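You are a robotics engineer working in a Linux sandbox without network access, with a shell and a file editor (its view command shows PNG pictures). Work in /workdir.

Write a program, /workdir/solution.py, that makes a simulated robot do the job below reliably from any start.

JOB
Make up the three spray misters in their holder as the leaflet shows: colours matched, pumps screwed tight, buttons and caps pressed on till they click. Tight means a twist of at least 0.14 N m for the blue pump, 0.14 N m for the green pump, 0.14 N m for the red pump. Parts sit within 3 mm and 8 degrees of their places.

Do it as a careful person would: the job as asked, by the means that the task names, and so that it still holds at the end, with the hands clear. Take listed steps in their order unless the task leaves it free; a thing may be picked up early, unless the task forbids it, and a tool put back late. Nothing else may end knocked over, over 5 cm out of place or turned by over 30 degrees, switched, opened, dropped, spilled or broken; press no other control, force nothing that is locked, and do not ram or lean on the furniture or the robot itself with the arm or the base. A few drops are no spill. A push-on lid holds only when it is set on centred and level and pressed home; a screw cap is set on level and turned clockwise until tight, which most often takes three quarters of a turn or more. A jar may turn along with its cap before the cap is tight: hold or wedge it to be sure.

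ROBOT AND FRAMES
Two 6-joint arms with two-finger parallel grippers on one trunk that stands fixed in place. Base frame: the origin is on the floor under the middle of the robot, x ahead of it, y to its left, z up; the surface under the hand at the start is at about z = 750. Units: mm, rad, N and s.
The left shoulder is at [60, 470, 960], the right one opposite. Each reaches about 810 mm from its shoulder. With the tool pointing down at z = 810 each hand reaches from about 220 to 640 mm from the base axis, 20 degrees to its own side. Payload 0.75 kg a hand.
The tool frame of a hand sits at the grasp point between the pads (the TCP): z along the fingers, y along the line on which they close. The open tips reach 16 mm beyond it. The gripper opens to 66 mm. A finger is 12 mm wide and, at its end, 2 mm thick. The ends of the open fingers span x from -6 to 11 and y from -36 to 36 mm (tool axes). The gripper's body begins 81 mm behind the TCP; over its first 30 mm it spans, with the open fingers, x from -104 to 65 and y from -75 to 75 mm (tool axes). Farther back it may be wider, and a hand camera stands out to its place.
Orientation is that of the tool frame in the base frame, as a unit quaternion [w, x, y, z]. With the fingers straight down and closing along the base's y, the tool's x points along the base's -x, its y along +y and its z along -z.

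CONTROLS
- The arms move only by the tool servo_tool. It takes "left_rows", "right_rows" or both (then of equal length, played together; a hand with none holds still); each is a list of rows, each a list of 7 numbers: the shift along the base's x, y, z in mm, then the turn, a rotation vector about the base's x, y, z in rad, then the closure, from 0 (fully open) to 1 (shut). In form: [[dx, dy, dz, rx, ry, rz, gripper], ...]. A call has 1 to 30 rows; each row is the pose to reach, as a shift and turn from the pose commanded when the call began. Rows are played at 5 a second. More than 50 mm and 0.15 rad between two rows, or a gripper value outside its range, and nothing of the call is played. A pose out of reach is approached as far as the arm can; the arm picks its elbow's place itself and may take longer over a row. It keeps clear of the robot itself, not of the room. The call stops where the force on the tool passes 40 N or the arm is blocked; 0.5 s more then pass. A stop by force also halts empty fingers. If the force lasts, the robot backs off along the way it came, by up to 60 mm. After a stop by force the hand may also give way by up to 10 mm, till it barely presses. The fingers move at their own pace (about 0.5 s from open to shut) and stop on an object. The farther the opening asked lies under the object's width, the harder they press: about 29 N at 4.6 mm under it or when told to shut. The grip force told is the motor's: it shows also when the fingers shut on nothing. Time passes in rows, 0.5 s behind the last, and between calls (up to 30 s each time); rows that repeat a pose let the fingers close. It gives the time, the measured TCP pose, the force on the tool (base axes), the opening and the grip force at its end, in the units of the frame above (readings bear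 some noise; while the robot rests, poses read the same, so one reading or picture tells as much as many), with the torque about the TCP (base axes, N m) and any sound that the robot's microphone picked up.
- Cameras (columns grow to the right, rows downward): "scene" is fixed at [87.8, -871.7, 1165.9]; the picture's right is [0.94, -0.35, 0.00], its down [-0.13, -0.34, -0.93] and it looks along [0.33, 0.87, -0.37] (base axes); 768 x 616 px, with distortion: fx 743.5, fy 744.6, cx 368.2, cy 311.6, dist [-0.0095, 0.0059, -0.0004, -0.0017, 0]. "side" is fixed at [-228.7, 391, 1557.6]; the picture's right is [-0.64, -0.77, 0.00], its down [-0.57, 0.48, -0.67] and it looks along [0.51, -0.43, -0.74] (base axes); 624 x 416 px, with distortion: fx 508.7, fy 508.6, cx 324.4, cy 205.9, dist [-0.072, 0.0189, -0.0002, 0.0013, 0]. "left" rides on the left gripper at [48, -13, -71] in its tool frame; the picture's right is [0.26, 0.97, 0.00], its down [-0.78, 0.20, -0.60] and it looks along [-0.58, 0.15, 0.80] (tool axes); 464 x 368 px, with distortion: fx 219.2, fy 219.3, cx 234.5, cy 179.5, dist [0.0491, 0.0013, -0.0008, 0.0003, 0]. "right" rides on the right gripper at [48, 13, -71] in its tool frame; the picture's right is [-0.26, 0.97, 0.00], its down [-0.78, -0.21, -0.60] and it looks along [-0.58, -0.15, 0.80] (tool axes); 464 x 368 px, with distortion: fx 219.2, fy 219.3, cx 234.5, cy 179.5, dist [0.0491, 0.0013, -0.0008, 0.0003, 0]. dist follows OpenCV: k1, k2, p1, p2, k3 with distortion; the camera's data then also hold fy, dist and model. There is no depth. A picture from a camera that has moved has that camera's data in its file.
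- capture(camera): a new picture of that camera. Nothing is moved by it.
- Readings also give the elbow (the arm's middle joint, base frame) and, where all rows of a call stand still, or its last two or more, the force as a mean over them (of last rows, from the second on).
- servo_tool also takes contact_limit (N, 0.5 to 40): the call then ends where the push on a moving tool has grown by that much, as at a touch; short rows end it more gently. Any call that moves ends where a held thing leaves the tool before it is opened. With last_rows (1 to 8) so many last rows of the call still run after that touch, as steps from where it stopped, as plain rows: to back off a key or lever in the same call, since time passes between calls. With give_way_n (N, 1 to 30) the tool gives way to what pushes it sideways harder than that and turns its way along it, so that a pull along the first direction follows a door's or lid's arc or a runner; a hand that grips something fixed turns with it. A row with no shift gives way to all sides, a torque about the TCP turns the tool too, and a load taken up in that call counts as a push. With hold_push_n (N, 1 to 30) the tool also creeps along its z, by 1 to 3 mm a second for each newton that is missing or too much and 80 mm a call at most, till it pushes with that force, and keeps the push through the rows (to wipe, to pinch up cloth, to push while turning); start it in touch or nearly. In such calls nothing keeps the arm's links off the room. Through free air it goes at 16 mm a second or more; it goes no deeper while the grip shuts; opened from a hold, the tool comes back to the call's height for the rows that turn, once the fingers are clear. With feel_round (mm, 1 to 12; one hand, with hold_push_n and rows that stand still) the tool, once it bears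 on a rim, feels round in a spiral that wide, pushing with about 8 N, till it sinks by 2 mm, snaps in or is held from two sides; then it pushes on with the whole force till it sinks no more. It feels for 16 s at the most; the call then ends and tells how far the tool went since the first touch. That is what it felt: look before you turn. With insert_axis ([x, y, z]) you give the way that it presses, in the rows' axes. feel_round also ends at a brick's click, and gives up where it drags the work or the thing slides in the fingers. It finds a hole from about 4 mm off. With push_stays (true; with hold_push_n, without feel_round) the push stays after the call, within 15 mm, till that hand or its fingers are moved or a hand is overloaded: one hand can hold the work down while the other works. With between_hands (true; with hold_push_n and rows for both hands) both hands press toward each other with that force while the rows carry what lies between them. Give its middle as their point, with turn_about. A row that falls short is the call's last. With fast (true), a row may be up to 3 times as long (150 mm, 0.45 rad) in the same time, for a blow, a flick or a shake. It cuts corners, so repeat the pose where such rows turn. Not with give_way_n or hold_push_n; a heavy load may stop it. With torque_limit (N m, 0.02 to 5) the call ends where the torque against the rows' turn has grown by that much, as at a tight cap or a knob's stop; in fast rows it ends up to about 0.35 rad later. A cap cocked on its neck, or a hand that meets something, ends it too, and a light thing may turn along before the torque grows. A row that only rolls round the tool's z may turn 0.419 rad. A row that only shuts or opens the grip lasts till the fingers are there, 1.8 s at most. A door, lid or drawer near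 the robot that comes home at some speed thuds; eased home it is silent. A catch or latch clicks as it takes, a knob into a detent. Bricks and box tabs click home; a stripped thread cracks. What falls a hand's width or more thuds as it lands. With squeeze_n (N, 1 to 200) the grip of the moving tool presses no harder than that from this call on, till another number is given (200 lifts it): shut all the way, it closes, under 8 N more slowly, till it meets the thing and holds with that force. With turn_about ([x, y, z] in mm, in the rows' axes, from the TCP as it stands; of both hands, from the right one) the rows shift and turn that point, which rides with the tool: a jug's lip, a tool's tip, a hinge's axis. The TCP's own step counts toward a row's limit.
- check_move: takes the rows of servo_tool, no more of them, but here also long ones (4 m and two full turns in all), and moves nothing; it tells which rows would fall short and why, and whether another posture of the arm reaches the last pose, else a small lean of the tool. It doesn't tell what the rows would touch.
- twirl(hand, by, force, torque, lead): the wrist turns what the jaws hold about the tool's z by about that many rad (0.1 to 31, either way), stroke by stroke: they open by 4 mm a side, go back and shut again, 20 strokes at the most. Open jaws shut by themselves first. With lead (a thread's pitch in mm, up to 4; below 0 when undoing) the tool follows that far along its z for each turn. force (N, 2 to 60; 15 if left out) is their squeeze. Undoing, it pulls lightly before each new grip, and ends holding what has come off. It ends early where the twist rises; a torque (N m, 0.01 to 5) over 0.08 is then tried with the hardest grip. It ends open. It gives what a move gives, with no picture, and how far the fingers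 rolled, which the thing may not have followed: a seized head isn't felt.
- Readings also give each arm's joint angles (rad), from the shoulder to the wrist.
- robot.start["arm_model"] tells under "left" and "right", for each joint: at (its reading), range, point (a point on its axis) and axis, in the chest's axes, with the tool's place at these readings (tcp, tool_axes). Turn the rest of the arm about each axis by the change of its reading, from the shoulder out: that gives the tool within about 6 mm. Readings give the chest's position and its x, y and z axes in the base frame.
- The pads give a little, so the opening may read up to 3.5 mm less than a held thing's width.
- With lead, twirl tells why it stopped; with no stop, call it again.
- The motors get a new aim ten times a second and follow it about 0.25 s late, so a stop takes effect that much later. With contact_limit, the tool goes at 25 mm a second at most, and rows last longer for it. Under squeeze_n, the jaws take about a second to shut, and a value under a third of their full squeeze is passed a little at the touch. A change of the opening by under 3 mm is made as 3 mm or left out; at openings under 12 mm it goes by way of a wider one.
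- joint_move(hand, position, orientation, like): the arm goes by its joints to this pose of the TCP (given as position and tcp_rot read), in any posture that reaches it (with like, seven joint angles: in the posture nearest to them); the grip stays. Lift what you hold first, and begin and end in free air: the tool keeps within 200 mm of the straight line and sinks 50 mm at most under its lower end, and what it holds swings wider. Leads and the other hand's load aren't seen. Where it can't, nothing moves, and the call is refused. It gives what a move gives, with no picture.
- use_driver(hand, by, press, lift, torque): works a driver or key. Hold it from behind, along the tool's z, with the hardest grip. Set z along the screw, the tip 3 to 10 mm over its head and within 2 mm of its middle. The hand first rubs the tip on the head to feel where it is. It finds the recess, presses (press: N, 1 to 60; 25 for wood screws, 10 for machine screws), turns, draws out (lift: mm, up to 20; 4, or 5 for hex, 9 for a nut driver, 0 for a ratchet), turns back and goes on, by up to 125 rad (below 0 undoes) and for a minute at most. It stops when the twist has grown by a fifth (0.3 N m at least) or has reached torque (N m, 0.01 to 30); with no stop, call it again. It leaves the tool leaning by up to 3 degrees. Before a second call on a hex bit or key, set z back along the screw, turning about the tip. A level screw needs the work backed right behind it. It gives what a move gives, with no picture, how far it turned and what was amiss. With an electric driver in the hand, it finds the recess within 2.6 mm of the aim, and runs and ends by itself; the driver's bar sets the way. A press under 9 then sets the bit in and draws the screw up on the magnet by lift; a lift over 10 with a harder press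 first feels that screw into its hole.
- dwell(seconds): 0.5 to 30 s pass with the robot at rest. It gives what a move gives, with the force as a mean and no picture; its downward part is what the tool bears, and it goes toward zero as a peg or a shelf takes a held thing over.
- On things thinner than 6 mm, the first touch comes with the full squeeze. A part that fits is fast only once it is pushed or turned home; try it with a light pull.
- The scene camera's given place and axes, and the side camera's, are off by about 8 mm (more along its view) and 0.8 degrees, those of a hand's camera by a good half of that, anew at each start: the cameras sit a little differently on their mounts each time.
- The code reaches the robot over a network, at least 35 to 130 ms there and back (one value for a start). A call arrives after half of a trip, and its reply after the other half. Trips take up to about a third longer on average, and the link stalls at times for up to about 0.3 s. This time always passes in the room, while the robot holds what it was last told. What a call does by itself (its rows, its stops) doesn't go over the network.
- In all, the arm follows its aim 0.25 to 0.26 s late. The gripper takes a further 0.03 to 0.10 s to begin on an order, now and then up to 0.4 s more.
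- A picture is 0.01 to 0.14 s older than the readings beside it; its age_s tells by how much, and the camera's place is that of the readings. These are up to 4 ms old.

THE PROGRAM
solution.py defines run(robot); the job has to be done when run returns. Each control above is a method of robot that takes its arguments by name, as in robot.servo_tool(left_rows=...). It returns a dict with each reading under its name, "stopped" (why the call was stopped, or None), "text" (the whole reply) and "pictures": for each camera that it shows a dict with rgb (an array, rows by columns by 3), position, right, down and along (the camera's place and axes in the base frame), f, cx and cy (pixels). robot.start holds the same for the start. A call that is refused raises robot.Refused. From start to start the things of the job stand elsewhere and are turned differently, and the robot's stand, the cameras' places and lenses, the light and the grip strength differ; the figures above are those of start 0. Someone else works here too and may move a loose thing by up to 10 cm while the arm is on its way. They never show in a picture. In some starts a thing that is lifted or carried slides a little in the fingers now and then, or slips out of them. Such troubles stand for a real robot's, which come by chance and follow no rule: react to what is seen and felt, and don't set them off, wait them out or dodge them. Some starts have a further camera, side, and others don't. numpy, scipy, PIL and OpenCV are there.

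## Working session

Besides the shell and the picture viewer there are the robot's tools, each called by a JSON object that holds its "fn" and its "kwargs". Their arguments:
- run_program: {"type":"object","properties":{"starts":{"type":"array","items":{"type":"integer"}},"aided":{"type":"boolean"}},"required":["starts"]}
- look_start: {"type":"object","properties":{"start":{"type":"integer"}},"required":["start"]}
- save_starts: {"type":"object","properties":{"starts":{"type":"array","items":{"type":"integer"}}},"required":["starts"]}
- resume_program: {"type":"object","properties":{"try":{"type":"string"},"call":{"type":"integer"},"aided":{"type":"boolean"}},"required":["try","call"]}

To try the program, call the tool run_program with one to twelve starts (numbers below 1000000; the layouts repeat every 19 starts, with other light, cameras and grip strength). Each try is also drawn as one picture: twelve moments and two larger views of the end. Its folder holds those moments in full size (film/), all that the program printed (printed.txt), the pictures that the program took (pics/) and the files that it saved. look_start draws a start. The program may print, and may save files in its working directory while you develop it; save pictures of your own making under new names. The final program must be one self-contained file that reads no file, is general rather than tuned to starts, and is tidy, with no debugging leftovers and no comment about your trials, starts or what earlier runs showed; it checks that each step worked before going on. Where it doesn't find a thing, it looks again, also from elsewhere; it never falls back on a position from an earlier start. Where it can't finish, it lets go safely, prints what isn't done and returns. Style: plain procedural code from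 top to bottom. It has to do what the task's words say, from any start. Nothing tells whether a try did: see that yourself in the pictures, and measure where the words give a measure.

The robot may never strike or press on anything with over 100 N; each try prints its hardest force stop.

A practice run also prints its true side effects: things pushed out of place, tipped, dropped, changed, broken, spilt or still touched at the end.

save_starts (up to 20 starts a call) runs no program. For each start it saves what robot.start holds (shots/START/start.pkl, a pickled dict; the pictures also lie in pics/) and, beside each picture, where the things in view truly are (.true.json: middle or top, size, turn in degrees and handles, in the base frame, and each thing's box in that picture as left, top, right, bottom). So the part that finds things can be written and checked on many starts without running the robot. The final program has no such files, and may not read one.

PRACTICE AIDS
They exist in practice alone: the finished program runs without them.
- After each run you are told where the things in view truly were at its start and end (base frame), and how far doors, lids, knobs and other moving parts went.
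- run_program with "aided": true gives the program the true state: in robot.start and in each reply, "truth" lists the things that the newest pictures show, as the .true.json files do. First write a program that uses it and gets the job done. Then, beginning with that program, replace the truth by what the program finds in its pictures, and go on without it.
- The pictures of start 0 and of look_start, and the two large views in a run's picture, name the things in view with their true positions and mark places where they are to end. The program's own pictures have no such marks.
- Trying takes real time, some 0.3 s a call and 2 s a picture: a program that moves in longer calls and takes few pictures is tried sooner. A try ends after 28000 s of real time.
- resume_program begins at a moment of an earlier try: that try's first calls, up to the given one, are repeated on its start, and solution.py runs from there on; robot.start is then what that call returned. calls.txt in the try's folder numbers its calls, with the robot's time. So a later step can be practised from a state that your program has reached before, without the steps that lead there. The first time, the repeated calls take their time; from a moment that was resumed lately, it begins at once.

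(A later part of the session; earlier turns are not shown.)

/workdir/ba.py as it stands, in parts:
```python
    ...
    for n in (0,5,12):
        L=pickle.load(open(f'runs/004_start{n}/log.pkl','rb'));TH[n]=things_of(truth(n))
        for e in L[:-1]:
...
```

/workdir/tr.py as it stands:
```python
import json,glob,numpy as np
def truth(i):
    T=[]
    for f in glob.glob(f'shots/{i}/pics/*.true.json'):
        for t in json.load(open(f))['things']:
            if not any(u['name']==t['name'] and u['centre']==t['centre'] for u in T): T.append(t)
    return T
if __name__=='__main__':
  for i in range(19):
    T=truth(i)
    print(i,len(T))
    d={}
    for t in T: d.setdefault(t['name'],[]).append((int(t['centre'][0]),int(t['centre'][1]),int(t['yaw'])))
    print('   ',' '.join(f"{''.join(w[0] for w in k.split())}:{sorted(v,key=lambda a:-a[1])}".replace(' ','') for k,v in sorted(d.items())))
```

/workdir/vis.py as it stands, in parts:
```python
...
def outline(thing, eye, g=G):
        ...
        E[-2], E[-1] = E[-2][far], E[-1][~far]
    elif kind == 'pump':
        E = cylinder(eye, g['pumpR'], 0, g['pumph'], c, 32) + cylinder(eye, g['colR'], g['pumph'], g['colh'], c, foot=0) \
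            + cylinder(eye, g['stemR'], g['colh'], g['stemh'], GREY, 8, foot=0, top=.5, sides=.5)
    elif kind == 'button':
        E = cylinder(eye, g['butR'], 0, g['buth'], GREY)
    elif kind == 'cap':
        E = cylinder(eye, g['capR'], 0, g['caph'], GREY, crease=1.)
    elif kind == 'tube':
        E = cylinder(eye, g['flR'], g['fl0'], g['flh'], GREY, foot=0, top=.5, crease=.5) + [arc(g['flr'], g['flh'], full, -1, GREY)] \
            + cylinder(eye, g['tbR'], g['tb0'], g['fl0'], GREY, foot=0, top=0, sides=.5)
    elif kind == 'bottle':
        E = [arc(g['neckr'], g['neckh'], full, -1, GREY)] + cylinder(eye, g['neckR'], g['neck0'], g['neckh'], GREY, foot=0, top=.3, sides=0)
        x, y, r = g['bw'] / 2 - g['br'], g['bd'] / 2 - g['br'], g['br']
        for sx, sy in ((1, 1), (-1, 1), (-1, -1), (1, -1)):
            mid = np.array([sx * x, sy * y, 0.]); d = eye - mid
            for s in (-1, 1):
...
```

```bash
mkdir -p /workdir/src; cd /workdir; cat > src/a_geo.py <<'E'
"""Makes up three spray misters in their holder, guided by the two hand cameras.

Units are mm, rad and N; a pose is a 4 x 4 matrix. Every part is drawn about its upright z axis from its foot.
"""
from types import SimpleNamespace as Record

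import cv2
import numpy as np
from scipy.spatial.transform import Rotation

RED, GREEN, BLUE, GREY = range(4)
COLOURS = {RED: 'red', GREEN: 'green', BLUE: 'blue'}
UP = np.array([0., 0., 1.])
TABLE, TRAY = 750., 753.8

HOLDER_SIZE, POCKET_SIZE, LABEL_SIZE = (310., 100., 34.), (50., 40.), (72., 20.)
POCKET_X, POCKET_Y, LABEL_Y = {BLUE: -100., GREEN: 0., RED: 100.}, 5., -34.
BOTTLE_HALF, BOTTLE_CORNER, SLEEVE = (23.8, 18.7), 6.8, (7.8, 79.1)

# The round bodies of each part as (radius, foot, top), and its bore.
DRUMS = dict(bottle=[(12., 94., 120.)], ring=[(17.55, 0., 7.3)], tube=[(8.6, 95., 112.5), (11.5, 112.5, 114.5)],
             pump=[(14.7, 0., 18.2), (9.95, 18.2, 26.8), (2., 26.8, 36.7)], button=[(6.8, 0., 14.5)], cap=[(11., 0., 28.5)])
BORE = dict(bottle=8.95, ring=12.4, tube=5.9)

# The inner face of a finger in the tool frame: its two tip corners, the ways of its edges from there, the pad's middle.
TIP_A, TIP_B = np.array([7.98, .75, 16.8]), np.array([-1.92, .4, 15.8])
EDGE_A, EDGE_B = np.array([.197, .45, -1.]), np.array([-.35, .094, -1.])
PAD = np.array([3., 0., 10.])
OPEN = 66.


# ---------------------------------------------------------------- poses

def rot(w):
    return cv2.Rodrigues(np.asarray(w, float))[0]


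def rotvec(R):
    return Rotation.from_matrix(R).as_rotvec()


def pose(p=(0, 0, 0), R=np.eye(3)):
    T = np.eye(4)
    T[:3, :3], T[:3, 3] = R, p
    return T


def inv(T):
    return pose(-T[:3, :3].T @ T[:3, 3], T[:3, :3].T)


def apply(T, points):
    return np.asarray(points, float) @ T[:3, :3].T + T[:3, 3]


def nudged(T, step):
    return pose(T[:3, 3] + step[:3], rot(step[3:]) @ T[:3, :3])


def between(A, B):
    """The step that takes pose A to pose B."""
    return np.r_[B[:3, 3] - A[:3, 3], rotvec(B[:3, :3] @ A[:3, :3].T)]


def raised(T, height):
    return pose(T[:3, 3] + height * UP, T[:3, :3])


def unit(v):
    return v / np.maximum(np.linalg.norm(v, axis=-1, keepdims=True), 1e-12)


def heading(v):
    return np.arctan2(v[1], v[0])


def wrapped(angle, period=2 * np.pi):
    return (angle + period / 2) % period - period / 2


def carried(lever):
    """Turns a small step of a frame into the step of a frame fixed to it at this lever."""
    A = np.eye(6)
    A[:3, 3:] = np.cross(np.eye(3), lever).T
    return A


def both(R):
    return np.kron(np.eye(2), R)


def hand_pose(pad, azimuth, tilt=0.):
    """The tool with its pads at this point, closing level, its fingers leaning by tilt toward the azimuth."""
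    R = rot(azimuth * UP) @ rot([0, np.pi - tilt, 0])
    return pose(np.asarray(pad, float) - R @ PAD, R)


E
cat > src/b_est.py <<'E'
# ---------------------------------------------------------------- what is known of arms and things
# One Kalman filter holds the errors of both arms' readings and the poses of all things.

JOINTS = [0, 1, 3, 4, 5, 6]
# Joint offsets, joint sag, shift and lean of the shoulder, offset of the tool, and a rest that changes with posture.
ARM_ERRORS = np.r_[[.04] * 6, [.03] * 4, [8.] * 3, [.01] * 2, [1.5] * 3, [.005] * 3, [.6] * 3, [.002] * 3]
POSTURE = slice(21, 27)


def add_states(world, spread):
    n = len(world.cov)
    world.cov = np.pad(world.cov, (0, len(spread)))
    world.cov[n:, n:] = np.diag(np.square(spread))
    return slice(n, n + len(spread))


def new_hand(world, name):
    start = world.robot.start
    model, lens = start['arm_model'][name], start['pictures'][name]
    chest = np.array(start['chest position'])
    tool = pose(model['tcp'] + chest, Rotation.from_matrix(np.transpose(model['tool_axes'])).as_matrix())
    axes = Rotation.from_matrix(np.transpose([lens['right'], lens['down'], lens['along']])).as_matrix()
    hand = Record(kind='hand', name=name, tool=tool, at=np.array(model['at'])[JOINTS], range=np.array(model['range'])[JOINTS],
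                  axes=unit(np.array(model['axis'])[JOINTS]), points=np.array(model['point'])[JOINTS] + chest,
                  error=np.zeros(len(ARM_ERRORS)), states=add_states(world, ARM_ERRORS), lens=lens,
                  mount=inv(tool) @ pose(lens['position'], axes), closure=0., gap=OPEN, held=None,
                  sent=tool, lag=np.zeros(6), way=np.zeros(6), play=np.array([2., 10., 3., 2., 2., 2.]) * 1e-3)
    hand.q, hand.shoulder = hand.at.copy(), hand.points[1]
    return hand


def chain(hand, q):
    """The tool's pose as the robot reads it at these joint angles, and its Jacobian."""
    T, axes, points = np.eye(4), [], []
    for axis, point, angle in zip(hand.axes, hand.points, q - hand.at):
        axes.append(T[:3, :3] @ axis)
        points.append(apply(T, point))
        R = rot(axis * angle)
        T = T @ pose(point - R @ point, R)
    T = T @ hand.tool
    return T, np.vstack([np.cross(axes, T[:3, 3] - points).T, np.transpose(axes)])


def true_chain(hand, q):
    """The tool's true pose at these readings, and how it changes with the arm's errors."""
    e = hand.error
    load = chain(hand, q)[1][2, 1:5] / 500
    T, J = chain(hand, q + e[:6] + np.r_[0, e[6:10] * load, 0])
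    lean = rot([e[13], e[14], 0])
    tool = e[15:21] + e[POSTURE]
    T = pose(hand.shoulder + e[10:13] - lean @ hand.shoulder, lean) @ T @ pose(tool[:3], rot(tool[3:]))
    return T, np.hstack([J, J[:, 1:5] * load, carried(T[:3, 3] - hand.shoulder)[:, :5], both(T[:3, :3]), both(T[:3, :3])])


def take_readings(world, hand, reply):
    angles = np.array(reply[hand.name + '_joint angles'])[JOINTS]
    w, x, y, z = reply[hand.name + '_tcp_rot']
    T, J = chain(hand, angles)
    miss = between(T, pose(reply[hand.name + '_position'], Rotation.from_quat([x, y, z, w]).as_matrix()))
    weight = 1 / np.r_[[.08] * 3, [8e-4] * 3] ** 2
    q = angles + np.linalg.solve(J.T * weight @ J + np.eye(6) / 5e-4 ** 2, J.T * weight @ miss)
    kept = np.exp(-np.linalg.norm(q - hand.q) / 1.5)
    rest = np.arange(len(world.cov))[hand.states][POSTURE]
    hand.error[POSTURE] *= kept
    world.cov[rest] *= kept
    world.cov[:, rest] *= kept
    world.cov[rest, rest] += (1 - kept ** 2) * ARM_ERRORS[POSTURE] ** 2
    hand.q, hand.gap, hand.force = q, reply[hand.name + '_finger_gap'], np.array(reply[hand.name + '_ft_force'])


def new_thing(world, kind, colour, T, spread, parent=None):
    """A thing lies at T in its parent's frame: the room, the holder, a bottle or a hand."""
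    thing = Record(kind=kind, colour=colour, T=T, parent=parent, support=None)
    spare = world.spare.pop() if world.spare else None
    thing.states = spare or add_states(world, spread)
    reset(world, thing, T, spread, parent)
    world.things.append(thing)
    return thing


def forget(world, thing):
    world.things[:] = [t for t in world.things if t is not thing]
    world.spare.append(thing.states)


def reset(world, thing, T, spread, parent):
    thing.T, thing.parent = T, parent
    world.cov[thing.states] = world.cov[:, thing.states] = 0
    loosen(world, thing, spread)


def loosen(world, thing, spread):
    world.cov[thing.states, thing.states] += np.diag(np.square(spread))


def locate(world, thing):
    """A thing's pose in the room, and how it changes with the filter's states."""
    F = np.zeros((6, len(world.cov)))
    if thing is None:
        return np.eye(4), F
    if thing.kind == 'hand':
        T, F[:, thing.states] = true_chain(thing, thing.q)
        return T, F
    base, F = locate(world, thing.parent)
    T = base @ thing.T
    F = carried(T[:3, 3] - base[:3, 3]) @ F
    F[:, thing.states] += both(base[:3, :3])
    return T, F


def place_of(thing):
    if thing is None:
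        return np.eye(4)
    return true_chain(thing, thing.q)[0] if thing.kind == 'hand' else place_of(thing.parent) @ thing.T


def correct(world, change):
    for hand in world.hands:
        hand.error += change[hand.states]
    for thing in world.things:
        thing.T = nudged(thing.T, change[thing.states])


E
cat > src/c_vis.py <<'E'
# ---------------------------------------------------------------- outlines
# An outline has a row for each edge point: place, tangent, way to the duller side, picture channel, weight.

def segment(a, b, out, channel, step=4., weight=1., trim=1.5):
    along = unit(b - a)
    n = max(2, round(np.linalg.norm(b - a) / step))
    return np.c_[np.linspace(a + along * trim, b - along * trim, n), np.tile([*along, *out, channel, weight], (n, 1))]


def rectangle(middle, size, sign, channel, step=4.):
    corners = middle + np.array([(-1, -1, 0), (1, -1, 0), (1, 1, 0), (-1, 1, 0)]) * [size[0] / 2, size[1] / 2, 0]
    return [segment(a, b, sign * np.cross(unit(b - a), UP), channel, step, trim=2.5)
            for a, b in zip(corners, np.roll(corners, -1, 0))]


def arc(radius, z, angles, sign, channel, weight=1.):
    out = np.c_[np.cos(angles), np.sin(angles), 0 * angles]
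    return np.c_[radius * out + z * UP, np.cross(UP, out), sign * out, np.tile([channel, weight], (len(out), 1))]


def round_about(eye, radius, count):
    """Angles round the z axis, which of them face the eye, and the two at which a drum is grazed."""
    half = np.arccos(min(1, radius / max(np.hypot(*eye[:2]), 1e-6)))
    angles = (np.arange(count) + .5) / count * 2 * np.pi - np.pi
    return heading(eye) + angles, np.abs(angles) < half, heading(eye) + np.array([-half, half] if half > .3 else [])


def drum_outline(eye, drum, channel, count=24, foot=1., top=1., sides=1.):
    radius, z0, z1 = drum
    angles, near, grazed = round_about(eye, radius, count)
    edges = [arc(radius, z1, angles[near != (eye[2] > z1)], 1, channel, top),
             arc(radius, z0, angles[near != (eye[2] < z0)], 1, channel, foot)]
    for angle in grazed if z1 - z0 > 4 else []:
        out = np.array([np.cos(angle), np.sin(angle), 0])
        edges.append(segment(radius * out + z0 * UP, radius * out + z1 * UP, out, channel, 3., sides))
    return edges


def holder_outline(eye):
    top, edges = HOLDER_SIZE[2], []
    for colour, x in POCKET_X.items():
        edges += rectangle([x, POCKET_Y, top], POCKET_SIZE, -1, GREY) + rectangle([x, LABEL_Y, top], LABEL_SIZE, 1, colour)
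    return edges + [e for e in rectangle(top * UP, HOLDER_SIZE, -1, GREY, 6.) if (e[0, :3] - eye) @ e[0, 6:9] < 0]


def sleeve_outline(eye, colour):
    half, edges = np.array([*BOTTLE_HALF, 0]), []
    for corner in (1, 1, 0), (-1, 1, 0), (-1, -1, 0), (1, -1, 0):
        middle = (half - BOTTLE_CORNER) * corner
        for angle in round_about(eye - middle, BOTTLE_CORNER, 1)[2]:
            out = np.array([np.cos(angle), np.sin(angle), 0])
            if min((out * corner)[:2]) > 0:
                foot = middle + BOTTLE_CORNER * out
                edges.append(segment(foot + SLEEVE[0] * UP, foot + SLEEVE[1] * UP, out, colour, 6., trim=5.))
    for out in np.vstack([np.eye(3)[:2], -np.eye(3)[:2]]):
        face, along = out * half, np.cross(UP, out) * (half - BOTTLE_CORNER)
        if (eye - face) @ out > 8:
            edges += [segment(face - along + z * UP, face + along + z * UP, way * UP, colour, 3., trim=0.)
                      for z, way in zip(SLEEVE, (-1, 1))]
    return edges


def outline(kind, colour, eye):
    """The edges of a thing as seen from this point of its own frame."""
    drums = DRUMS.get(kind)
    if kind == 'holder':
        edges = holder_outline(eye)
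    elif kind == 'bottle':
        edges = drum_outline(eye, drums[0], GREY, foot=0, top=.3, sides=0) + (sleeve_outline(eye, colour) if colour in COLOURS else [])
    elif kind == 'ring':
        angles, near, _ = round_about(eye, BORE[kind], 24)
        edges = drum_outline(eye, drums[0], colour, 32) + [arc(BORE[kind], drums[0][2], angles[~near], -1, colour),
                                                          arc(BORE[kind], 0, angles[near], -1, colour, 0)]
        edges[-2:] = [arc(BORE[kind], drums[0][2], angles[near], -1, colour), arc(BORE[kind], 0, angles[~near], -1, colour)]
    elif kind == 'tube':
        edges = drum_outline(eye, drums[0], GREY, foot=0, top=0, sides=.5) \
            + [arc(drums[1][0], drums[1][2], round_about(eye, 0, 24)[0], 1, GREY, .5)]
    elif kind == 'pump':
        edges = drum_outline(eye, drums[0], colour, 32) + drum_outline(eye, drums[1], colour, foot=0) \
            + drum_outline(eye, drums[2], GREY, 8, foot=0, top=.5, sides=.5)
    else:
        edges = drum_outline(eye, drums[0], GREY)
        if kind == 'cap':
            angles, near, _ = round_about(eye, drums[0][0], 24)
            edges.append(arc(drums[0][0], drums[0][2], angles[near], 1, GREY))
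    if kind in ('bottle', 'tube'):
        edges.append(arc(BORE[kind], drums[-1][2], round_about(eye, 0, 24)[0], -1, GREY))
    edges = np.vstack(edges)
    return edges[edges[:, 10] > 0]


def solids(kind):
    """What a thing hides, as (radius or half sizes, foot, top)."""
    if kind == 'holder':
        return [((HOLDER_SIZE[0] / 2, HOLDER_SIZE[1] / 2), 0., HOLDER_SIZE[2])]
    if kind == 'rack':
        return [((85., 12.), 0., 95.)]
    if kind == 'bottle':
        return [(BOTTLE_HALF, 0., 86.), (12., 86., 120.)]
    return DRUMS[kind]


def hidden(solid, eye, points, grow):
    size, z0, z1 = solid
    ray = points - eye
    ray[np.abs(ray) < 1e-9] = 1e-9
    slabs = [(2, z0, z1)] + ([] if np.isscalar(size) else [(k, -size[k], size[k]) for k in (0, 1)])
    spans = [np.sort([(low - grow - eye[k]) / ray[:, k], (high + grow - eye[k]) / ray[:, k]], 0) for k, low, high in slabs]
    if np.isscalar(size):
        a, b = ray[:, 0] ** 2 + ray[:, 1] ** 2, ray[:, :2] @ eye[:2]
        root = np.sqrt(np.maximum(b * b - a * (eye[:2] @ eye[:2] - (size + grow) ** 2), 0))
        spans.append([(-b - root) / a, (-b + root) / a])
    enter, leave = np.max(spans, 0)[0], np.min(spans, 0)[1]
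    return (enter < leave) & (leave > 0) & (enter < 1)


# ---------------------------------------------------------------- pictures

def pixels(lens, points):
    depth = np.maximum(points[..., 2], 1.)
    x, y = np.clip(points[..., 0] / depth, -2, 2), np.clip(points[..., 1] / depth, -2, 2)
    k1, k2, p1, p2, k3 = map(float, lens['dist'])
    r2 = x * x + y * y
    scale = 1 + r2 * (k1 + r2 * (k2 + r2 * k3))
    return np.stack([lens['f'] * (x * scale + 2 * p1 * x * y + p2 * (r2 + 2 * x * x)) + lens['cx'],
                     lens['fy'] * (y * scale + p1 * (r2 + 2 * y * y) + 2 * p2 * x * y) + lens['cy']], -1)


def sample(image, at):
    at = at.astype(np.float32)
    return cv2.remap(image, at[..., 0], at[..., 1], cv2.INTER_LINEAR, borderMode=cv2.BORDER_REPLICATE)


def channels(rgb):
    """Redness, greenness, blueness and brightness, with the brightest surfaces taken as white."""
    image = rgb.astype(np.float32)
    spots = cv2.blur(image, (5, 5))[::4, ::4].reshape(-1, 3)
    image *= 200 / np.maximum(np.median(spots[spots.min(1) >= np.percentile(spots.min(1), 90)], 0), 1)
    grey = image.mean(2, keepdims=True)
    return cv2.GaussianBlur(np.concatenate([1.5 * (image - grey), grey], 2), (0, 0), .7)


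def blind_spots(hand):
    """The picture's border and what the fingers cover."""
    mask = np.ones(hand.lens['rgb'].shape[:2], np.uint8)
    mask[1:-1, 1:-1] = 0
    face = np.vstack([np.linspace(TIP_A + EDGE_A * 60, TIP_A, 8), np.linspace(TIP_B, TIP_B + EDGE_B * 90, 10)]) + [0, hand.gap / 2, 0]
    for side in -1, 1:
        at = pixels(hand.lens, apply(inv(hand.mount), face * [1, side, 1]))
        far = at[0] + unit(at[0] - at[1]) * 400
        cv2.fillPoly(mask, [np.vstack([at, [at[-1, 0], 900], [far[0], 900], far]).round().astype(np.int32)], 1)
    return cv2.dilate(mask, np.ones((7, 7), np.uint8)).astype(np.float32)


def take_picture(world, hand):
    rgb = world.robot.capture(camera=hand.name)['pictures'][hand.name]['rgb']
    return Record(hand=hand, rgb=rgb, image=channels(rgb), blind=blind_spots(hand))


def camera_of(hand):
    return place_of(hand) @ hand.mount


def in_picture(lens, seen, edges):
    """Where the edges fall, their normals there, and how many pixels they move per mm in the camera's axes."""
    points = apply(seen, edges[:, :3])
    at = pixels(lens, points)
    slope = np.stack([pixels(lens, points + step) - at for step in .01 * np.eye(3)], -1) / .01
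    normal = unit(np.einsum('nij,nj->ni', slope, edges[:, 3:6] @ seen[:3, :3].T))[:, ::-1] * [1, -1]
    gain = np.einsum('ni,nij->nj', normal, slope)
    sign = np.sign(np.einsum('nj,nj->n', gain, edges[:, 6:9] @ seen[:3, :3].T))[:, None]
    return at, normal * sign, gain * sign


def find_edges(image, at, normal, channel, reach):
    """How far along its normal each edge is found, and how clearly."""
    steps = np.arange(-reach - 1.5, reach + 1.51, .5)
    rows = np.arange(len(at))
    line = at[:, None] + normal[:, None] * steps[:, None]
    across = (normal[:, ::-1] * [1, -1])[:, None]
    profile = sum(sample(image, line + across * k)[rows, :, channel.astype(int)] for k in (-1, 0, 1)) / 3
    fall = (profile[:, :-4] - profile[:, 4:]) / 2
    peak = (fall[:, 1:-1] >= fall[:, :-2]) & (fall[:, 1:-1] > fall[:, 2:])
    score = peak * np.sqrt(np.maximum(fall[:, 1:-1], 0)) * np.exp(-.5 * (steps[3:-3] / reach) ** 2)
    best = score.argmax(1) + 1
    a, b, c = fall[rows, best - 1], fall[rows, best], fall[rows, best + 1]
    found = (score.max(1) > 0) & (b > 2)
    return found * (steps[2:-2][best] + .25 * (a - c) / np.minimum(a - 2 * b + c, -1e-6)), found * b * b / (b * b + 25)


def fit_mount(hand, pictures):
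    """Finds where the camera sits on the hand, from the open fingers against the brightest of these pictures."""
    grey = np.percentile([rgb.mean(2) for rgb in pictures], 85, axis=0).astype(np.float32)
    image = cv2.merge([cv2.GaussianBlur(grey, (0, 0), .8)] * 4)
    edges = []
    for side in -1, 1:
        a, b = (TIP_A + [0, OPEN / 2, 0]) * [1, side, 1], (TIP_B + [0, OPEN / 2, 0]) * [1, side, 1]
        edges += [segment(a, a + 40 * EDGE_A * [1, side, 1], [0, -side, 0], GREY, 2.5, trim=2.), segment(a, b, -UP, GREY, 2.5, trim=2.5),
                  segment(b, b + 62 * EDGE_B * [1, side, 1], [0, side, 0], GREY, 3., trim=3.)]
    edges = np.vstack(edges)
    normal = in_picture(hand.lens, inv(hand.mount), edges)[1]
    shifts = np.mgrid[-9:9.1:.75, -9:9.1:.75, -16:16.1:1.].reshape(3, -1).T
    at = pixels(hand.lens, apply(inv(hand.mount), edges[:, :3]) - shifts[:, None])
    soft = cv2.GaussianBlur(np.log(np.clip(grey, 30, 160)), (0, 0), 2)
    mount = hand.mount @ pose(shifts[(sample(soft, at - normal) - sample(soft, at + normal)).sum(1).argmax()])
    prior = np.diag(1 / np.r_[[4.] * 3, [.005] * 3] ** 2)
    for reach in 5, 4, 3, 2, 2, 2:
        at, normal, gain = in_picture(hand.lens, inv(mount), edges)
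        miss, clear = find_edges(image, at, normal, edges[:, 9], reach)
        gain = gain @ mount[:3, :3].T
        J = -np.c_[gain, np.cross(edges[:, :3] - mount[:3, 3], gain)]
        weight = clear * (at[:, 1] < len(grey) - 5) / (1 + (5 * miss / reach) ** 2) / .5 ** 2
        mount = nudged(mount, np.linalg.solve(J.T * weight @ J + prior, J.T * weight @ miss + prior @ between(mount, hand.mount)))
    hand.mount = mount


E
python - <<'E'
import re
s=open('/workdir/src/c_vis.py').read()
old=s[s.index("        edges = drum_outline(eye, drums[0], colour, 32) + [arc(BORE[kind], drums[0][2], angles[~near]"):s.index("    elif kind == 'tube':")]
new="""        edges = drum_outline(eye, drums[0], colour, 32) \\
            + [arc(BORE[kind], drums[0][2], angles[near], -1, colour), arc(BORE[kind], 0, angles[~near], -1, colour)]
"""
open('/workdir/src/c_vis.py','w').write(s.replace(old,new))
E
```

```text
(no output)
```

```bash
cd /workdir; cat > src/d_look.py <<'E'
# ---------------------------------------------------------------- matching outlines to pictures

ON_TRAY = np.array([30., 30., .7, .004, .004, .2])
SLID_ON_TOP = np.array([3., 3., 0., 0., 0., .04])
SLID_IN_HAND = np.array([2., .3, 3., .02, .08, .06])
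EDGE_ERROR = np.diag(np.r_[[.15] * 3, [.004] * 3] ** 2)
GOOD_SUPPORT = .55


def root_of(thing):
    return thing if thing.parent is None else root_of(thing.parent)


def visible_edges(world, view, kind, colour, T, thing=None):
    """The edges of a thing at T that this view can show, and their share of all its edges."""
    camera = camera_of(view.hand)
    eye = camera[:3, 3]
    edges = outline(kind, colour, apply(inv(T), eye))
    points = apply(T, edges[:, :3])
    seen = apply(inv(camera), points)
    free = (seen[:, 2] > 20) & (sample(view.blind, pixels(view.hand.lens, seen)[None])[0] == 0)
    covers = [(kind, T, -.4)] * (kind not in ('bottle', 'ring'))
    for other in world.things if free.any() else []:
        if other is not thing:
            joined = other.kind == 'holder' or thing is not None and root_of(other) is root_of(thing)
            covers.append((other.kind, place_of(other), -.4 if joined else 1.))
    for other, at, grow in covers:
        if np.linalg.norm(at[:2, 3] - T[:2, 3]) < 260:
            for solid in solids(other):
                free &= ~hidden(solid, apply(inv(at), eye), apply(inv(at), points), grow)
    return edges[free], edges[free, 10].sum() / edges[:, 10].sum()


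def contrast(view, at, normal, edges):
    """How well each of many placings of an outline lies on edges of the picture, from -1 to 1."""
    fall = sample(view.image, at - 1.2 * normal) - sample(view.image, at + 1.2 * normal)
    fall = fall[:, np.arange(len(edges)), edges[:, 9].astype(int)]
    weight = (sample(view.blind, at) == 0) * edges[:, 10]
    return (np.tanh(fall / 16) * weight).sum(1) / np.maximum(weight.sum(1), .7 * edges[:, 10].sum())


def match(view, T, edges, cov):
    """Fits edges to the picture, starting from T with this uncertainty.

    Gives the step found, the information and gradient that the picture holds on it, and the share of edges met.
    """
    lens, camera = view.hand.lens, camera_of(view.hand)
    step, shift, reaches = np.zeros(6), np.zeros(2), None
    while reaches != []:
        now = nudged(T, step)
        at, normal, gain = in_picture(lens, inv(camera) @ now, edges)
        gain = gain @ camera[:3, :3].T
        J = np.c_[gain, np.cross(edges[:, :3] @ now[:3, :3].T, gain)]
        if reaches is None:
            spread = np.sqrt(np.percentile(np.einsum('ni,ij,nj->n', J, cov, J), 90)) + .5
            reaches = [8, 8, 6, 4, 3, 2, 2] if spread > 8 and len(edges) > 100 else [4, 4, 3, 2, 2]
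            span = min(round(2 * spread), 30)
            shifts = 1.5 * np.mgrid[-span:span + 1, -span:span + 1].reshape(2, -1).T
            few = slice(None, None, len(edges) // 100 + 1)
            score = contrast(view, at[few] + shifts[:, None], normal[few], edges[few])
            shift = shifts[(score - .02 * (shifts ** 2).sum(1) / spread ** 2).argmax()]
        reach = reaches.pop(0)
        miss, clear = find_edges(view.image, at + shift, normal, edges[:, 9], reach)
        weight = clear * edges[:, 10] / (1 + (4 * miss / reach) ** 2) / (reach / 4) ** 2
        info, pull = J.T * weight @ J, J.T * weight @ (miss + normal @ shift + J @ step)
        step, shift = cov @ np.linalg.solve(np.eye(6) + info @ cov, pull), np.zeros(2)
    return step, info, pull, np.average((clear > .25) & (np.abs(miss) < .9), weights=edges[:, 10])


def observe(world, view, thing):
    """Measures one thing in a picture. Its support is left None where too little of it can be seen."""
    T, F = locate(world, thing)
    edges, share = visible_edges(world, view, thing.kind, thing.colour, T, thing)
    thing.support = None
    if len(edges) < 12 or share < .3 or np.linalg.norm(T[:3, 3] - camera_of(view.hand)[:3, 3]) > 520:
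        return
    tool, G = locate(world, view.hand)
    F = F - carried(T[:3, 3] - tool[:3, 3]) @ G
    slide = SLID_IN_HAND if root_of(thing).kind == 'hand' else SLID_ON_TOP * (1 if thing.parent is None else .3)
    cov, slack = F @ world.cov @ F.T, F[:, thing.states] * slide ** 2 @ F[:, thing.states].T
    step, info, pull, thing.support = match(view, T, edges, cov + slack + EDGE_ERROR)
    if thing.support < GOOD_SUPPORT:
        return

    def misfit(prior):
        A = np.eye(6) + info @ (prior + EDGE_ERROR)
        return np.linalg.slogdet(A)[1] - pull @ (prior + EDGE_ERROR) @ np.linalg.solve(A, pull)

    if misfit(cov) > misfit(cov + slack) + 12:
        loosen(world, thing, slide)
        cov = cov + slack
    gain = world.cov @ F.T @ np.linalg.inv(np.eye(6) + info @ (cov + EDGE_ERROR))
    world.cov = world.cov - gain @ info @ F @ world.cov
    world.cov = (world.cov + world.cov.T) / 2
    correct(world, gain @ pull)


def look(world, hand):
    """Takes a picture and measures all known things in it, the most telling first."""
    view = take_picture(world, hand)
    order = ['holder', 'bottle', 'pump', 'ring', 'tube', 'button', 'cap']
    for thing in sorted((t for t in world.things if t.kind in order), key=lambda t: order.index(t.kind)):
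        observe(world, view, thing)
    return view


def seen(thing):
    return thing.support is not None and thing.support >= GOOD_SUPPORT


# ---------------------------------------------------------------- finding things

def spots_on_level(view, z):
    """A point of the level z for every other pixel, as far as the table's working part goes."""
    lens, camera = view.hand.lens, camera_of(view.hand)
    v, u = np.nonzero(view.blind[::2, ::2] == 0)
    rays = np.c_[(2 * u - lens['cx']) / lens['f'], (2 * v - lens['cy']) / lens['fy'], np.ones(len(u))] @ camera[:3, :3].T
    rays = rays[unit(rays)[:, 2] < -.45]
    spots = camera[:3, 3] + rays * (z - camera[2, 3]) / rays[:, 2:]
    return spots[(spots[:, 0] > 150) & (spots[:, 0] < 720) & (np.abs(spots[:, 1]) < 680)]


def round_guesses(view, kind, colour, foot):
    """The likeliest places of an upright round part whose foot is at this height."""
    lens, camera = view.hand.lens, camera_of(view.hand)
    top = DRUMS[kind][-1][2]
    if camera[2, 3] < foot + top + 30:
        return []
    spots = spots_on_level(view, foot + top)[:32000] - top * UP
    edges = outline(kind, colour, np.array([150., 0., 400.]))
    edges = edges[::len(edges) // 30 + 1]
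    ahead = unit((camera[:3, 3] - spots) * [1, 1, 0])
    axes = np.stack([ahead, np.cross(UP, ahead), 0 * ahead + UP], 1) @ camera[:3, :3]
    axes, origins = axes.astype(np.float32), apply(inv(camera), spots).astype(np.float32)[:, None]
    at, along, out = [pixels(lens, origins + points.astype(np.float32) @ axes)
                      for points in (edges[:, :3], edges[:, :3] + .5 * edges[:, 3:6], edges[:, :3] + .5 * edges[:, 6:9])]
    normal = unit(along - at)[..., ::-1] * np.float32([1, -1])
    score = contrast(view, at, normal * np.sign((normal * (out - at)).sum(-1, keepdims=True)), edges) if len(spots) else []
    guesses = []
    while len(guesses) < 5 and len(spots) and score.max() > .35:
        guesses.append(pose(spots[score.argmax()]))
        score[np.linalg.norm(spots - guesses[-1][:3, 3], axis=1) < 20] = 0
    return guesses


def sleeve_guess(world, view, T):
    """The colour and pose of the bottle whose neck was found at T."""
    best = (0., None, T)
    for colour in COLOURS:
        for yaw in np.radians(np.arange(0, 180, 6)):
            turned = T @ pose(R=rot(yaw * UP))
            edges = np.vstack(sleeve_outline(apply(inv(turned), camera_of(view.hand)[:3, 3]), colour))
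            at, normal, _ = in_picture(view.hand.lens, inv(camera_of(view.hand)) @ turned, edges)
            score = contrast(view, at[None], normal[None], edges)[0]
            if score > best[0]:
                best = (score, colour, turned)
    return best[1:]


def holder_guesses(view):
    """Two poses of the holder for each patch of colour that has a label's size."""
    grid = np.stack([*np.meshgrid(np.arange(150, 720, 2.), np.arange(-450, 450, 2.)), np.full((450, 285), TABLE + HOLDER_SIZE[2])], -1)
    at = pixels(view.hand.lens, apply(inv(camera_of(view.hand)), grid))
    level = cv2.blur(sample(view.image, at), (3, 3)) * (sample(view.blind, at) == 0)[..., None]
    guesses = []
    for colour, x in POCKET_X.items():
        for least in 8, 16:
            patches = ((level[..., colour] > least) & (level[..., :3].argmax(2) == colour)).astype(np.uint8)
            patches = cv2.morphologyEx(patches, cv2.MORPH_CLOSE, np.ones((3, 3), np.uint8))
            for contour in cv2.findContours(patches, cv2.RETR_EXTERNAL, cv2.CHAIN_APPROX_SIMPLE)[0]:
                middle, size, angle = cv2.minAreaRect(2. * contour.astype(np.float32))
                if 55 < max(size) < 92 and 12 < min(size) < 32:
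                    for yaw in np.radians(angle + 90 * (size[1] > size[0]) + np.array([0, 180])):
                        guesses.append(pose(grid[0, 0] * [1, 1, 0] + [*middle, TABLE], rot(yaw * UP)) @ pose([-x, -LABEL_Y, 0]))
    return guesses


def candidates(world, view, kind, colour):
    """Unknown things of a kind in this view as (support, colour, pose), the clearest first."""
    foot = dict(holder=TABLE, tube=760.5).get(kind, TRAY)
    if kind == 'holder':
        guesses = [(None, T) for T in holder_guesses(view)]
    elif kind == 'bottle':
        guesses = [sleeve_guess(world, view, T) for T in round_guesses(view, kind, None, foot)]
        guesses = [(c, T) for c, T in guesses if c is not None and colour in (c, None)]
    else:
        guesses = [(colour, T) for T in round_guesses(view, kind, colour, foot)]
    found = []
    for colour, T in guesses:
        edges, share = visible_edges(world, view, kind, colour, T)
        if share > (.4 if kind in ('holder', 'bottle') else .6):
            spread = [6, 6, 12, .04, .04, .06] if kind == 'holder' else [2, 2, 6, .03, .03, .08]
            step, _, _, support = match(view, T, edges, np.diag(np.square(spread)))
            if support > GOOD_SUPPORT + .1:
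                found.append((support, colour, nudged(T, step * [0, 0, 0, 0, 0, 1])))
    return sorted(found, key=lambda f: -f[0])


E
cat > src/e_move.py <<'E'
# ---------------------------------------------------------------- moving the arms

WRIST = np.array([0., 0., -200.])
SAFE_HEIGHT = 945.


def solve_joints(hand, T, q, model=true_chain):
    for _ in range(25):
        now, J = model(hand, q)
        change = np.linalg.solve(J[:, :6].T @ J[:, :6] + 1e-6 * np.eye(6), J[:, :6].T @ between(now, T))
        q = q + change * min(1, .4 / max(np.abs(change).max(), 1e-9))
        if np.abs(change).max() < 2e-5:
            return q
    return None


def joints_for(hand, T, margin=.1):
    """The readings at which the tool truly has pose T, or None where that is out of reach or near a joint's end."""
    def bearings(tool):
        arm = heading(apply(tool, WRIST) - hand.shoulder)
        return np.array([arm, wrapped(heading(tool[:3, 1]) - np.pi / 2 - arm)])

    q = np.array([0, .6, 1.2, 0, 1.2, 0])
    q[[0, 5]] = hand.at[[0, 5]] + np.sign(hand.axes[[0, 5], 2]) * (bearings(T) - bearings(hand.tool))
    q = solve_joints(hand, T, q) if np.linalg.norm(apply(T, WRIST) - hand.shoulder) < 620 else None
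    if q is None or (q < hand.range[:, 0] + margin * np.array([1, 1, 2.5, 1, 1, 1])).any() \
            or (q > hand.range[:, 1] - margin * np.array([1, .4, 1, 1, 1, 1])).any():
        return None
    return q


def within_reach(hand, T):
    """T, drawn level toward the shoulder as far as needed."""
    inward = unit((hand.shoulder - apply(T, WRIST)) * [1, 1, 0])
    for distance in np.arange(0, 400, 6.):
        near = nudged(T, np.r_[distance * inward, 0, 0, 0])
        if joints_for(hand, near) is not None:
            return near
    return place_of(hand)


def after_call(world, reply):
    for hand in world.hands:
        take_readings(world, hand, reply)
    return reply


def follow(world, hand, path, touching=False, **options):
    """Runs through joint readings, each joint commanded beyond its aim by the lag it has when it moves that way."""
    before, way, lag, last = hand.q, hand.way, hand.aim - hand.q, hand.q
    aims = []
    for q in path:
        moves = np.abs(q - last) > 2e-4
        way, last = np.where(moves, np.sign(q - last), way), np.where(moves, q, last)
        lag = np.where(moves, hand.lag + way * hand.play, lag)
        aims.append(np.clip(last + lag, hand.range[:, 0] + .003, hand.range[:, 1] - .003))
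    aims.append(aims[-1])
    while aims:
        batch, aims = np.array(aims[:30]), aims[30:]
        origin = chain(hand, hand.aim)[0]
        rows = [[*between(origin, chain(hand, aim)[0]), hand.closure] for aim in batch]
        reply = after_call(world, world.robot.servo_tool(**{hand.name + '_rows': np.round(rows, 5).tolist()}, **options))
        hand.aim = batch[-1]
        if reply['stopped']:
            hand.aim, hand.way = hand.q, 0 * way
            return reply
    lag, moved = hand.aim - hand.q, (hand.q - before) * way > 8e-4
    if not touching:
        turned_back = moved & (way == -hand.way) & (np.abs(hand.q - before).max() < .15)
        hand.play = np.where(turned_back, np.clip(hand.play + .35 * ((lag - hand.lag) * way - hand.play), 5e-4, .025), hand.play)
        hand.lag = np.where(moved, lag - way * hand.play, np.clip(hand.lag, lag - hand.play, lag + hand.play))
    hand.way = np.where(moved, way, np.where(way == hand.way, way, 0))
    return reply


def paced(hand, corners, speed):
    """Rows along straight lines in joint space, starting and ending gently."""
    corners = np.array([hand.q, *corners])
    fine = np.vstack([np.linspace(a, b, 5)[:-1] for a, b in zip(corners, corners[1:])] + [corners[-1]])
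    poses = [chain(hand, q)[0] for q in fine]
    steps = np.array([between(a, b) for a, b in zip(poses, poses[1:])])
    along = np.r_[0, np.cumsum(np.maximum(np.linalg.norm(steps[:, :3], axis=1) / speed, np.linalg.norm(steps[:, 3:], axis=1) / .11))]
    marks = [0.]
    while marks[-1] < along[-1] - 1e-9:
        marks.append(min(along[-1], marks[-1] + min(1, .4 + .5 * marks[-1], .25 + .45 * (along[-1] - marks[-1]))))
    return np.transpose([np.interp(marks[1:] or [0.], along, joint) for joint in fine.T])


def line(hand, A, B):
    step = between(A, B)
    count = int(max(np.linalg.norm(step[:3]) / 25, np.linalg.norm(step[3:]) / .2)) + 1
    return [nudged(A, step * k / count) for k in range(1, count + 1)]


def joints_along(hand, poses):
    return [joints_for(hand, T if joints_for(hand, T, .05) is not None else within_reach(hand, T), .05) for T in poses]


def move(world, hand, T, speed=20., **options):
    """Goes straight to T."""
    corners = [q for q in joints_along(hand, line(hand, place_of(hand), T)) if q is not None]
    return follow(world, hand, paced(hand, corners, speed), **options)


def settle(world, hand, T, tolerance=.5, tries=4):
    """Goes straight to T and corrects by the readings until it is there."""
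    for _ in range(tries):
        miss = between(place_of(hand), T)
        if np.linalg.norm(miss * [1, 1, .5, 60, 60, 40]) < tolerance or move(world, hand, T)['stopped']:
            break


def travel(world, hand, T):
    """Goes to T over the top of everything on the table."""
    here = place_of(hand)
    hang = 16. if hand.held is None else here[2, 3] - place_of(hand.held)[2, 3]
    height = (SAFE_HEIGHT if hang < 60 else SAFE_HEIGHT - 45) + hang
    high_here, high_there = (raised(A, max(0, height - A[2, 3])) for A in (here, T))
    poses = line(hand, here, high_here) + [high_there] + line(hand, high_there, T)
    return follow(world, hand, paced(hand, [q for q in joints_along(hand, poses) if q is not None], 36.))


def set_fingers(world, hand, gap, **options):
    hand.closure = float(np.clip(1 - gap / OPEN, 0, 1))
    return after_call(world, world.robot.servo_tool(**{hand.name + '_rows': [[0] * 6 + [hand.closure]] * 3}, **options))


E
python - <<'E'
s=open('/workdir/src/b_est.py').read()
s=s.replace("sent=tool, lag=np.zeros(6)","lag=np.zeros(6)").replace("hand.q, hand.shoulder = hand.at.copy(), hand.points[1]","hand.q, hand.aim, hand.shoulder = hand.at, hand.at, hand.points[1]")
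s=s.replace("hand = Record(kind='hand', name=name,","hand = Record(kind='hand', parent=None, name=name,")
open('/workdir/src/b_est.py','w').write(s)
E
cat > src/f_survey.py <<'E'
# ---------------------------------------------------------------- the survey

def viewpoint(hand, spot, distance, swing=0., slope=.55):
    """A pose whose camera looks at this spot, from the shoulder's side turned by swing, leaning by slope from straight down."""
    azimuth = heading(np.asarray(spot) - hand.shoulder) + swing
    ray = unit(hand.mount[:3, :3] @ [0, -.25, 1])
    T = hand_pose([0, 0, 0], azimuth + np.arctan2(ray[1], -ray[0]) * -1, slope - np.arccos(ray[2]))
    T[:3, 3] = spot - T[:3, :3] @ (hand.mount[:3, 3] + distance * ray)
    return within_reach(hand, T)


def add_found(world, view, kind, colour, most):
    """Takes up to so many things that this view shows into the filter."""
    added = []
    for support, colour, T in candidates(world, view, kind, colour):
        taken = any(t.kind == kind and (kind == 'holder' or colour is not None and t.colour == colour)
                    or t.kind in DRUMS and np.linalg.norm((place_of(t) - T)[:2, 3]) < 20 for t in world.things)
        if len(added) < most and not taken:
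            thing = new_thing(world, kind, colour, T, ON_TRAY * ([1, 1, 0, 0, 0, 1] if kind == 'holder' else 1))
            observe(world, view, thing)
            if seen(thing):
                added.append(thing)
            else:
                forget(world, thing)
    return added


def known(world, kind, colour=None):
    return [t for t in world.things if t.kind == kind and colour in (None, t.colour)]


def find_missing(world, view, kinds):
    for kind in kinds:
        for colour in COLOURS if kind in ('ring', 'pump') else [None]:
            lack = (1 if kind == 'holder' or colour is not None else 3) - len(known(world, kind, colour))
            if lack > 0:
                add_found(world, view, kind, colour, lack)


def parking(hand):
    return hand_pose([300, hand.shoulder[1] * 1.0, 1020], 0.)


def survey(world, hand, kinds):
    side = np.sign(hand.shoulder[1])
    pictures = [hand.lens['rgb']]
    for y in 150, 300, 420:
        travel(world, hand, viewpoint(hand, [400, side * y, TABLE], 330))
        pictures.append(take_picture(world, hand).rgb)
    fit_mount(hand, pictures)


E
cat > build.sh <<'E'
#!/bin/bash
# usage: build.sh [dev-main]
cd /workdir
if [ -z "$1" ]; then cat src/[a-z]_*.py > solution.py; else cat src/[a-z]_*.py dev/common.py dev/$1.py > solution.py; fi
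python -c "import ast;ast.parse(open('/workdir/solution.py').read())"
E
chmod +x build.sh; mkdir -p dev
cat > dev/t_off.py <<'E'
# offline test of finding + filter on the calibration sets
import sys,pickle,time
sys.path.insert(0,'/workdir')
exec(''.join(open(f).read() for f in sorted(__import__('glob').glob('/workdir/src/[a-z]_*.py'))))
from tr import truth
np.set_printoptions(precision=1,suppress=True,linewidth=200)
n=int(sys.argv[1]);L=pickle.load(open(f'runs/004_start{n}/log.pkl','rb'))
rb=Record(start=L[-1][1]);w=Record(robot=rb,cov=np.zeros((0,0)),things=[],spare=[]);w.hands=[new_hand(w,h) for h in('left','right')]
H={h.name:h for h in w.hands}
for h in w.hands:
    t=time.time();m=h.mount;fit_mount(h,[e[5]['pictures'][h.name]['rgb'] for e in L[:-1] if e[1]==h.name and e[0]!='fingers'][::8]);print(between(m,h.mount)*[1,1,1,1e3,1e3,1e3],time.time()-t)
for k,e in enumerate(L[:-1]):
    if e[0]=='fingers' or k%int(sys.argv[2]):continue
    h=H[e[1]];after_call(w,e[4]);rb.capture=lambda camera:e[5]
    t=time.time();v=look(w,h);t1=time.time()
    s=' '.join(f"{x.kind[:2]}{'' if x.colour is None else x.colour}:{x.support:.2f}"[:-3]+f"{int(x.support*9.99)}" for x in w.things if x.support is not None)
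    m=len(w.things);find_missing(w,v,['holder']+(['bottle','ring'] if h.name=='left' else ['pump','tube','button','cap']))
    print(k,e[0],h.name[0],f'{t1-t:.1f} {time.time()-t1:.1f}',s.replace(':0',':'),'NEW',[(x.kind,x.colour,x.T[:2,3].round().tolist(),round(x.support,2)) for x in w.things[m:]])
T=truth(n)
for x in w.things:
    c=[t for t in T if t['name'].endswith(x.kind)];t=min(c,key=lambda t:np.linalg.norm(t['centre'][:2]-x.T[:2,3]))
    print(x.kind,x.colour,t['name'],x.T[:3,3]-[*t['centre'][:2],0],round(np.degrees(heading(x.T[:,0]))-t['yaw'],1),np.sqrt(np.diag(w.cov)[x.states])[:3])
E
OMP_NUM_THREADS=1 python dev/t_off.py 0 4 2>&1 | cut -c1-420
```

```text
[ 5.6  1.7 -4.8 -4.1  3.5 -4.1] 0.28028345108032227
[ 2.7  2.5 -5.8 -3.7  0.5  2.6] 0.13298439979553223
0 tray r 0.0 0.8  NEW [('pump', 0, [378.0, -366.0], np.float64(0.82)), ('pump', 1, [377.0, -438.0], np.float64(0.82)), ('pump', 2, [378.0, -293.0], np.float64(0.73)), ('tube', None, [436.0, -304.0], np.float64(0.8)), ('tube', None, [435.0, -367.0], np.float64(0.79)), ('tube', None, [557.0, -309.0], np.float64(0.66)), ('button', None, [329.0, -293.0], np.float64(1.0)), ('button', None, [328.0, -355.0], np.float64(0.76
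4 tray r 0.1 0.1 pu0:4 pu1:8 pu2:7 tu:8 tu:7 tu:0 bu:7 bu:19 NEW []
8 tray r 0.1 0.2 pu0:8 pu1:8 pu2:8 tu:8 tu:7 tu:0 bu:6 bu:7 ca:8 ca:19 ca:7 NEW [('button', None, [337.0, -416.0], np.float64(1.0))]
12 tray r 0.1 0.2 pu0:7 pu1:7 pu2:7 tu:8 tu:8 tu:1 bu:7 bu:19 ca:8 ca:6 bu:19 NEW []
16 trayclose r 0.1 0.0 pu0:8 pu2:7 tu:7 tu:7 bu:19 bu:19 ca:7 ca:6 ca:8 bu:8 NEW []
20 holder r 0.1 0.3 pu0:8 pu1:7 pu2:9 tu:0 bu:8 bu:7 ca:4 ca:7 bu:7 NEW [('holder', None, [334.0, -24.0], np.float64(1.0))]
24 holder r 0.0 0.0 ho:19 NEW []
28 holder r 0.1 0.0 pu2:8 tu:7 tu:6 tu:0 bu:7 bu:7 ca:8 ca:8 ca:8 bu:7 NEW []
32 holder r 0.1 0.0 pu0:9 pu2:9 tu:6 bu:7 ho:19 NEW []
36 holder r 0.0 0.0 ho:19 NEW []
40 holderclose r 0.0 0.0 ho:9 NEW []
44 holderclose r 0.0 0.0 ho:9 NEW []
56 tray l 0.0 1.1  NEW [('bottle', 0, [424.0, 303.0], np.float64(0.92)), ('bottle', 1, [427.0, 380.0], np.float64(0.75)), ('ring', 0, [326.0, 377.0], np.float64(1.0)), ('ring', 1, [322.0, 236.0], np.float64(0.9)), ('ring', 2, [324.0, 307.0], np.float64(1.0))]
60 tray l 0.1 0.8 bo0:9 bo1:7 ri0:19 NEW []
64 tray l 0.1 0.8 bo0:8 bo1:7 ri0:19 ri1:8 ri2:19 NEW []
68 trayclose l 0.1 0.9 bo0:9 bo1:6 ri0:8 ri1:8 ri2:8 NEW []
Traceback (most recent call last):
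  File "/workdir/dev/t_off.py", line 17, in <module>
    m=len(w.things);find_missing(w,v,['holder']+(['bottle','ring'] if h.name=='left' else ['pump','tube','button','cap']))
                    ~~~~~~~~~~~~^^^^^^^^^^^^^^^^^^^^^^^^^^^^^^^^^^^^^^^^^^^^^^^^^^^^^^^^^^^^^^^^^^^^^^^^^^^^^^^^^^^^^^^^^^
  File "<string>", line 797, in find_missing
  File "<string>", line 775, in add_found
  File "<string>", line 619, in candidates
  File "<string>", line 587, in sleeve_guess
ValueError: need at least one array to concatenate
```

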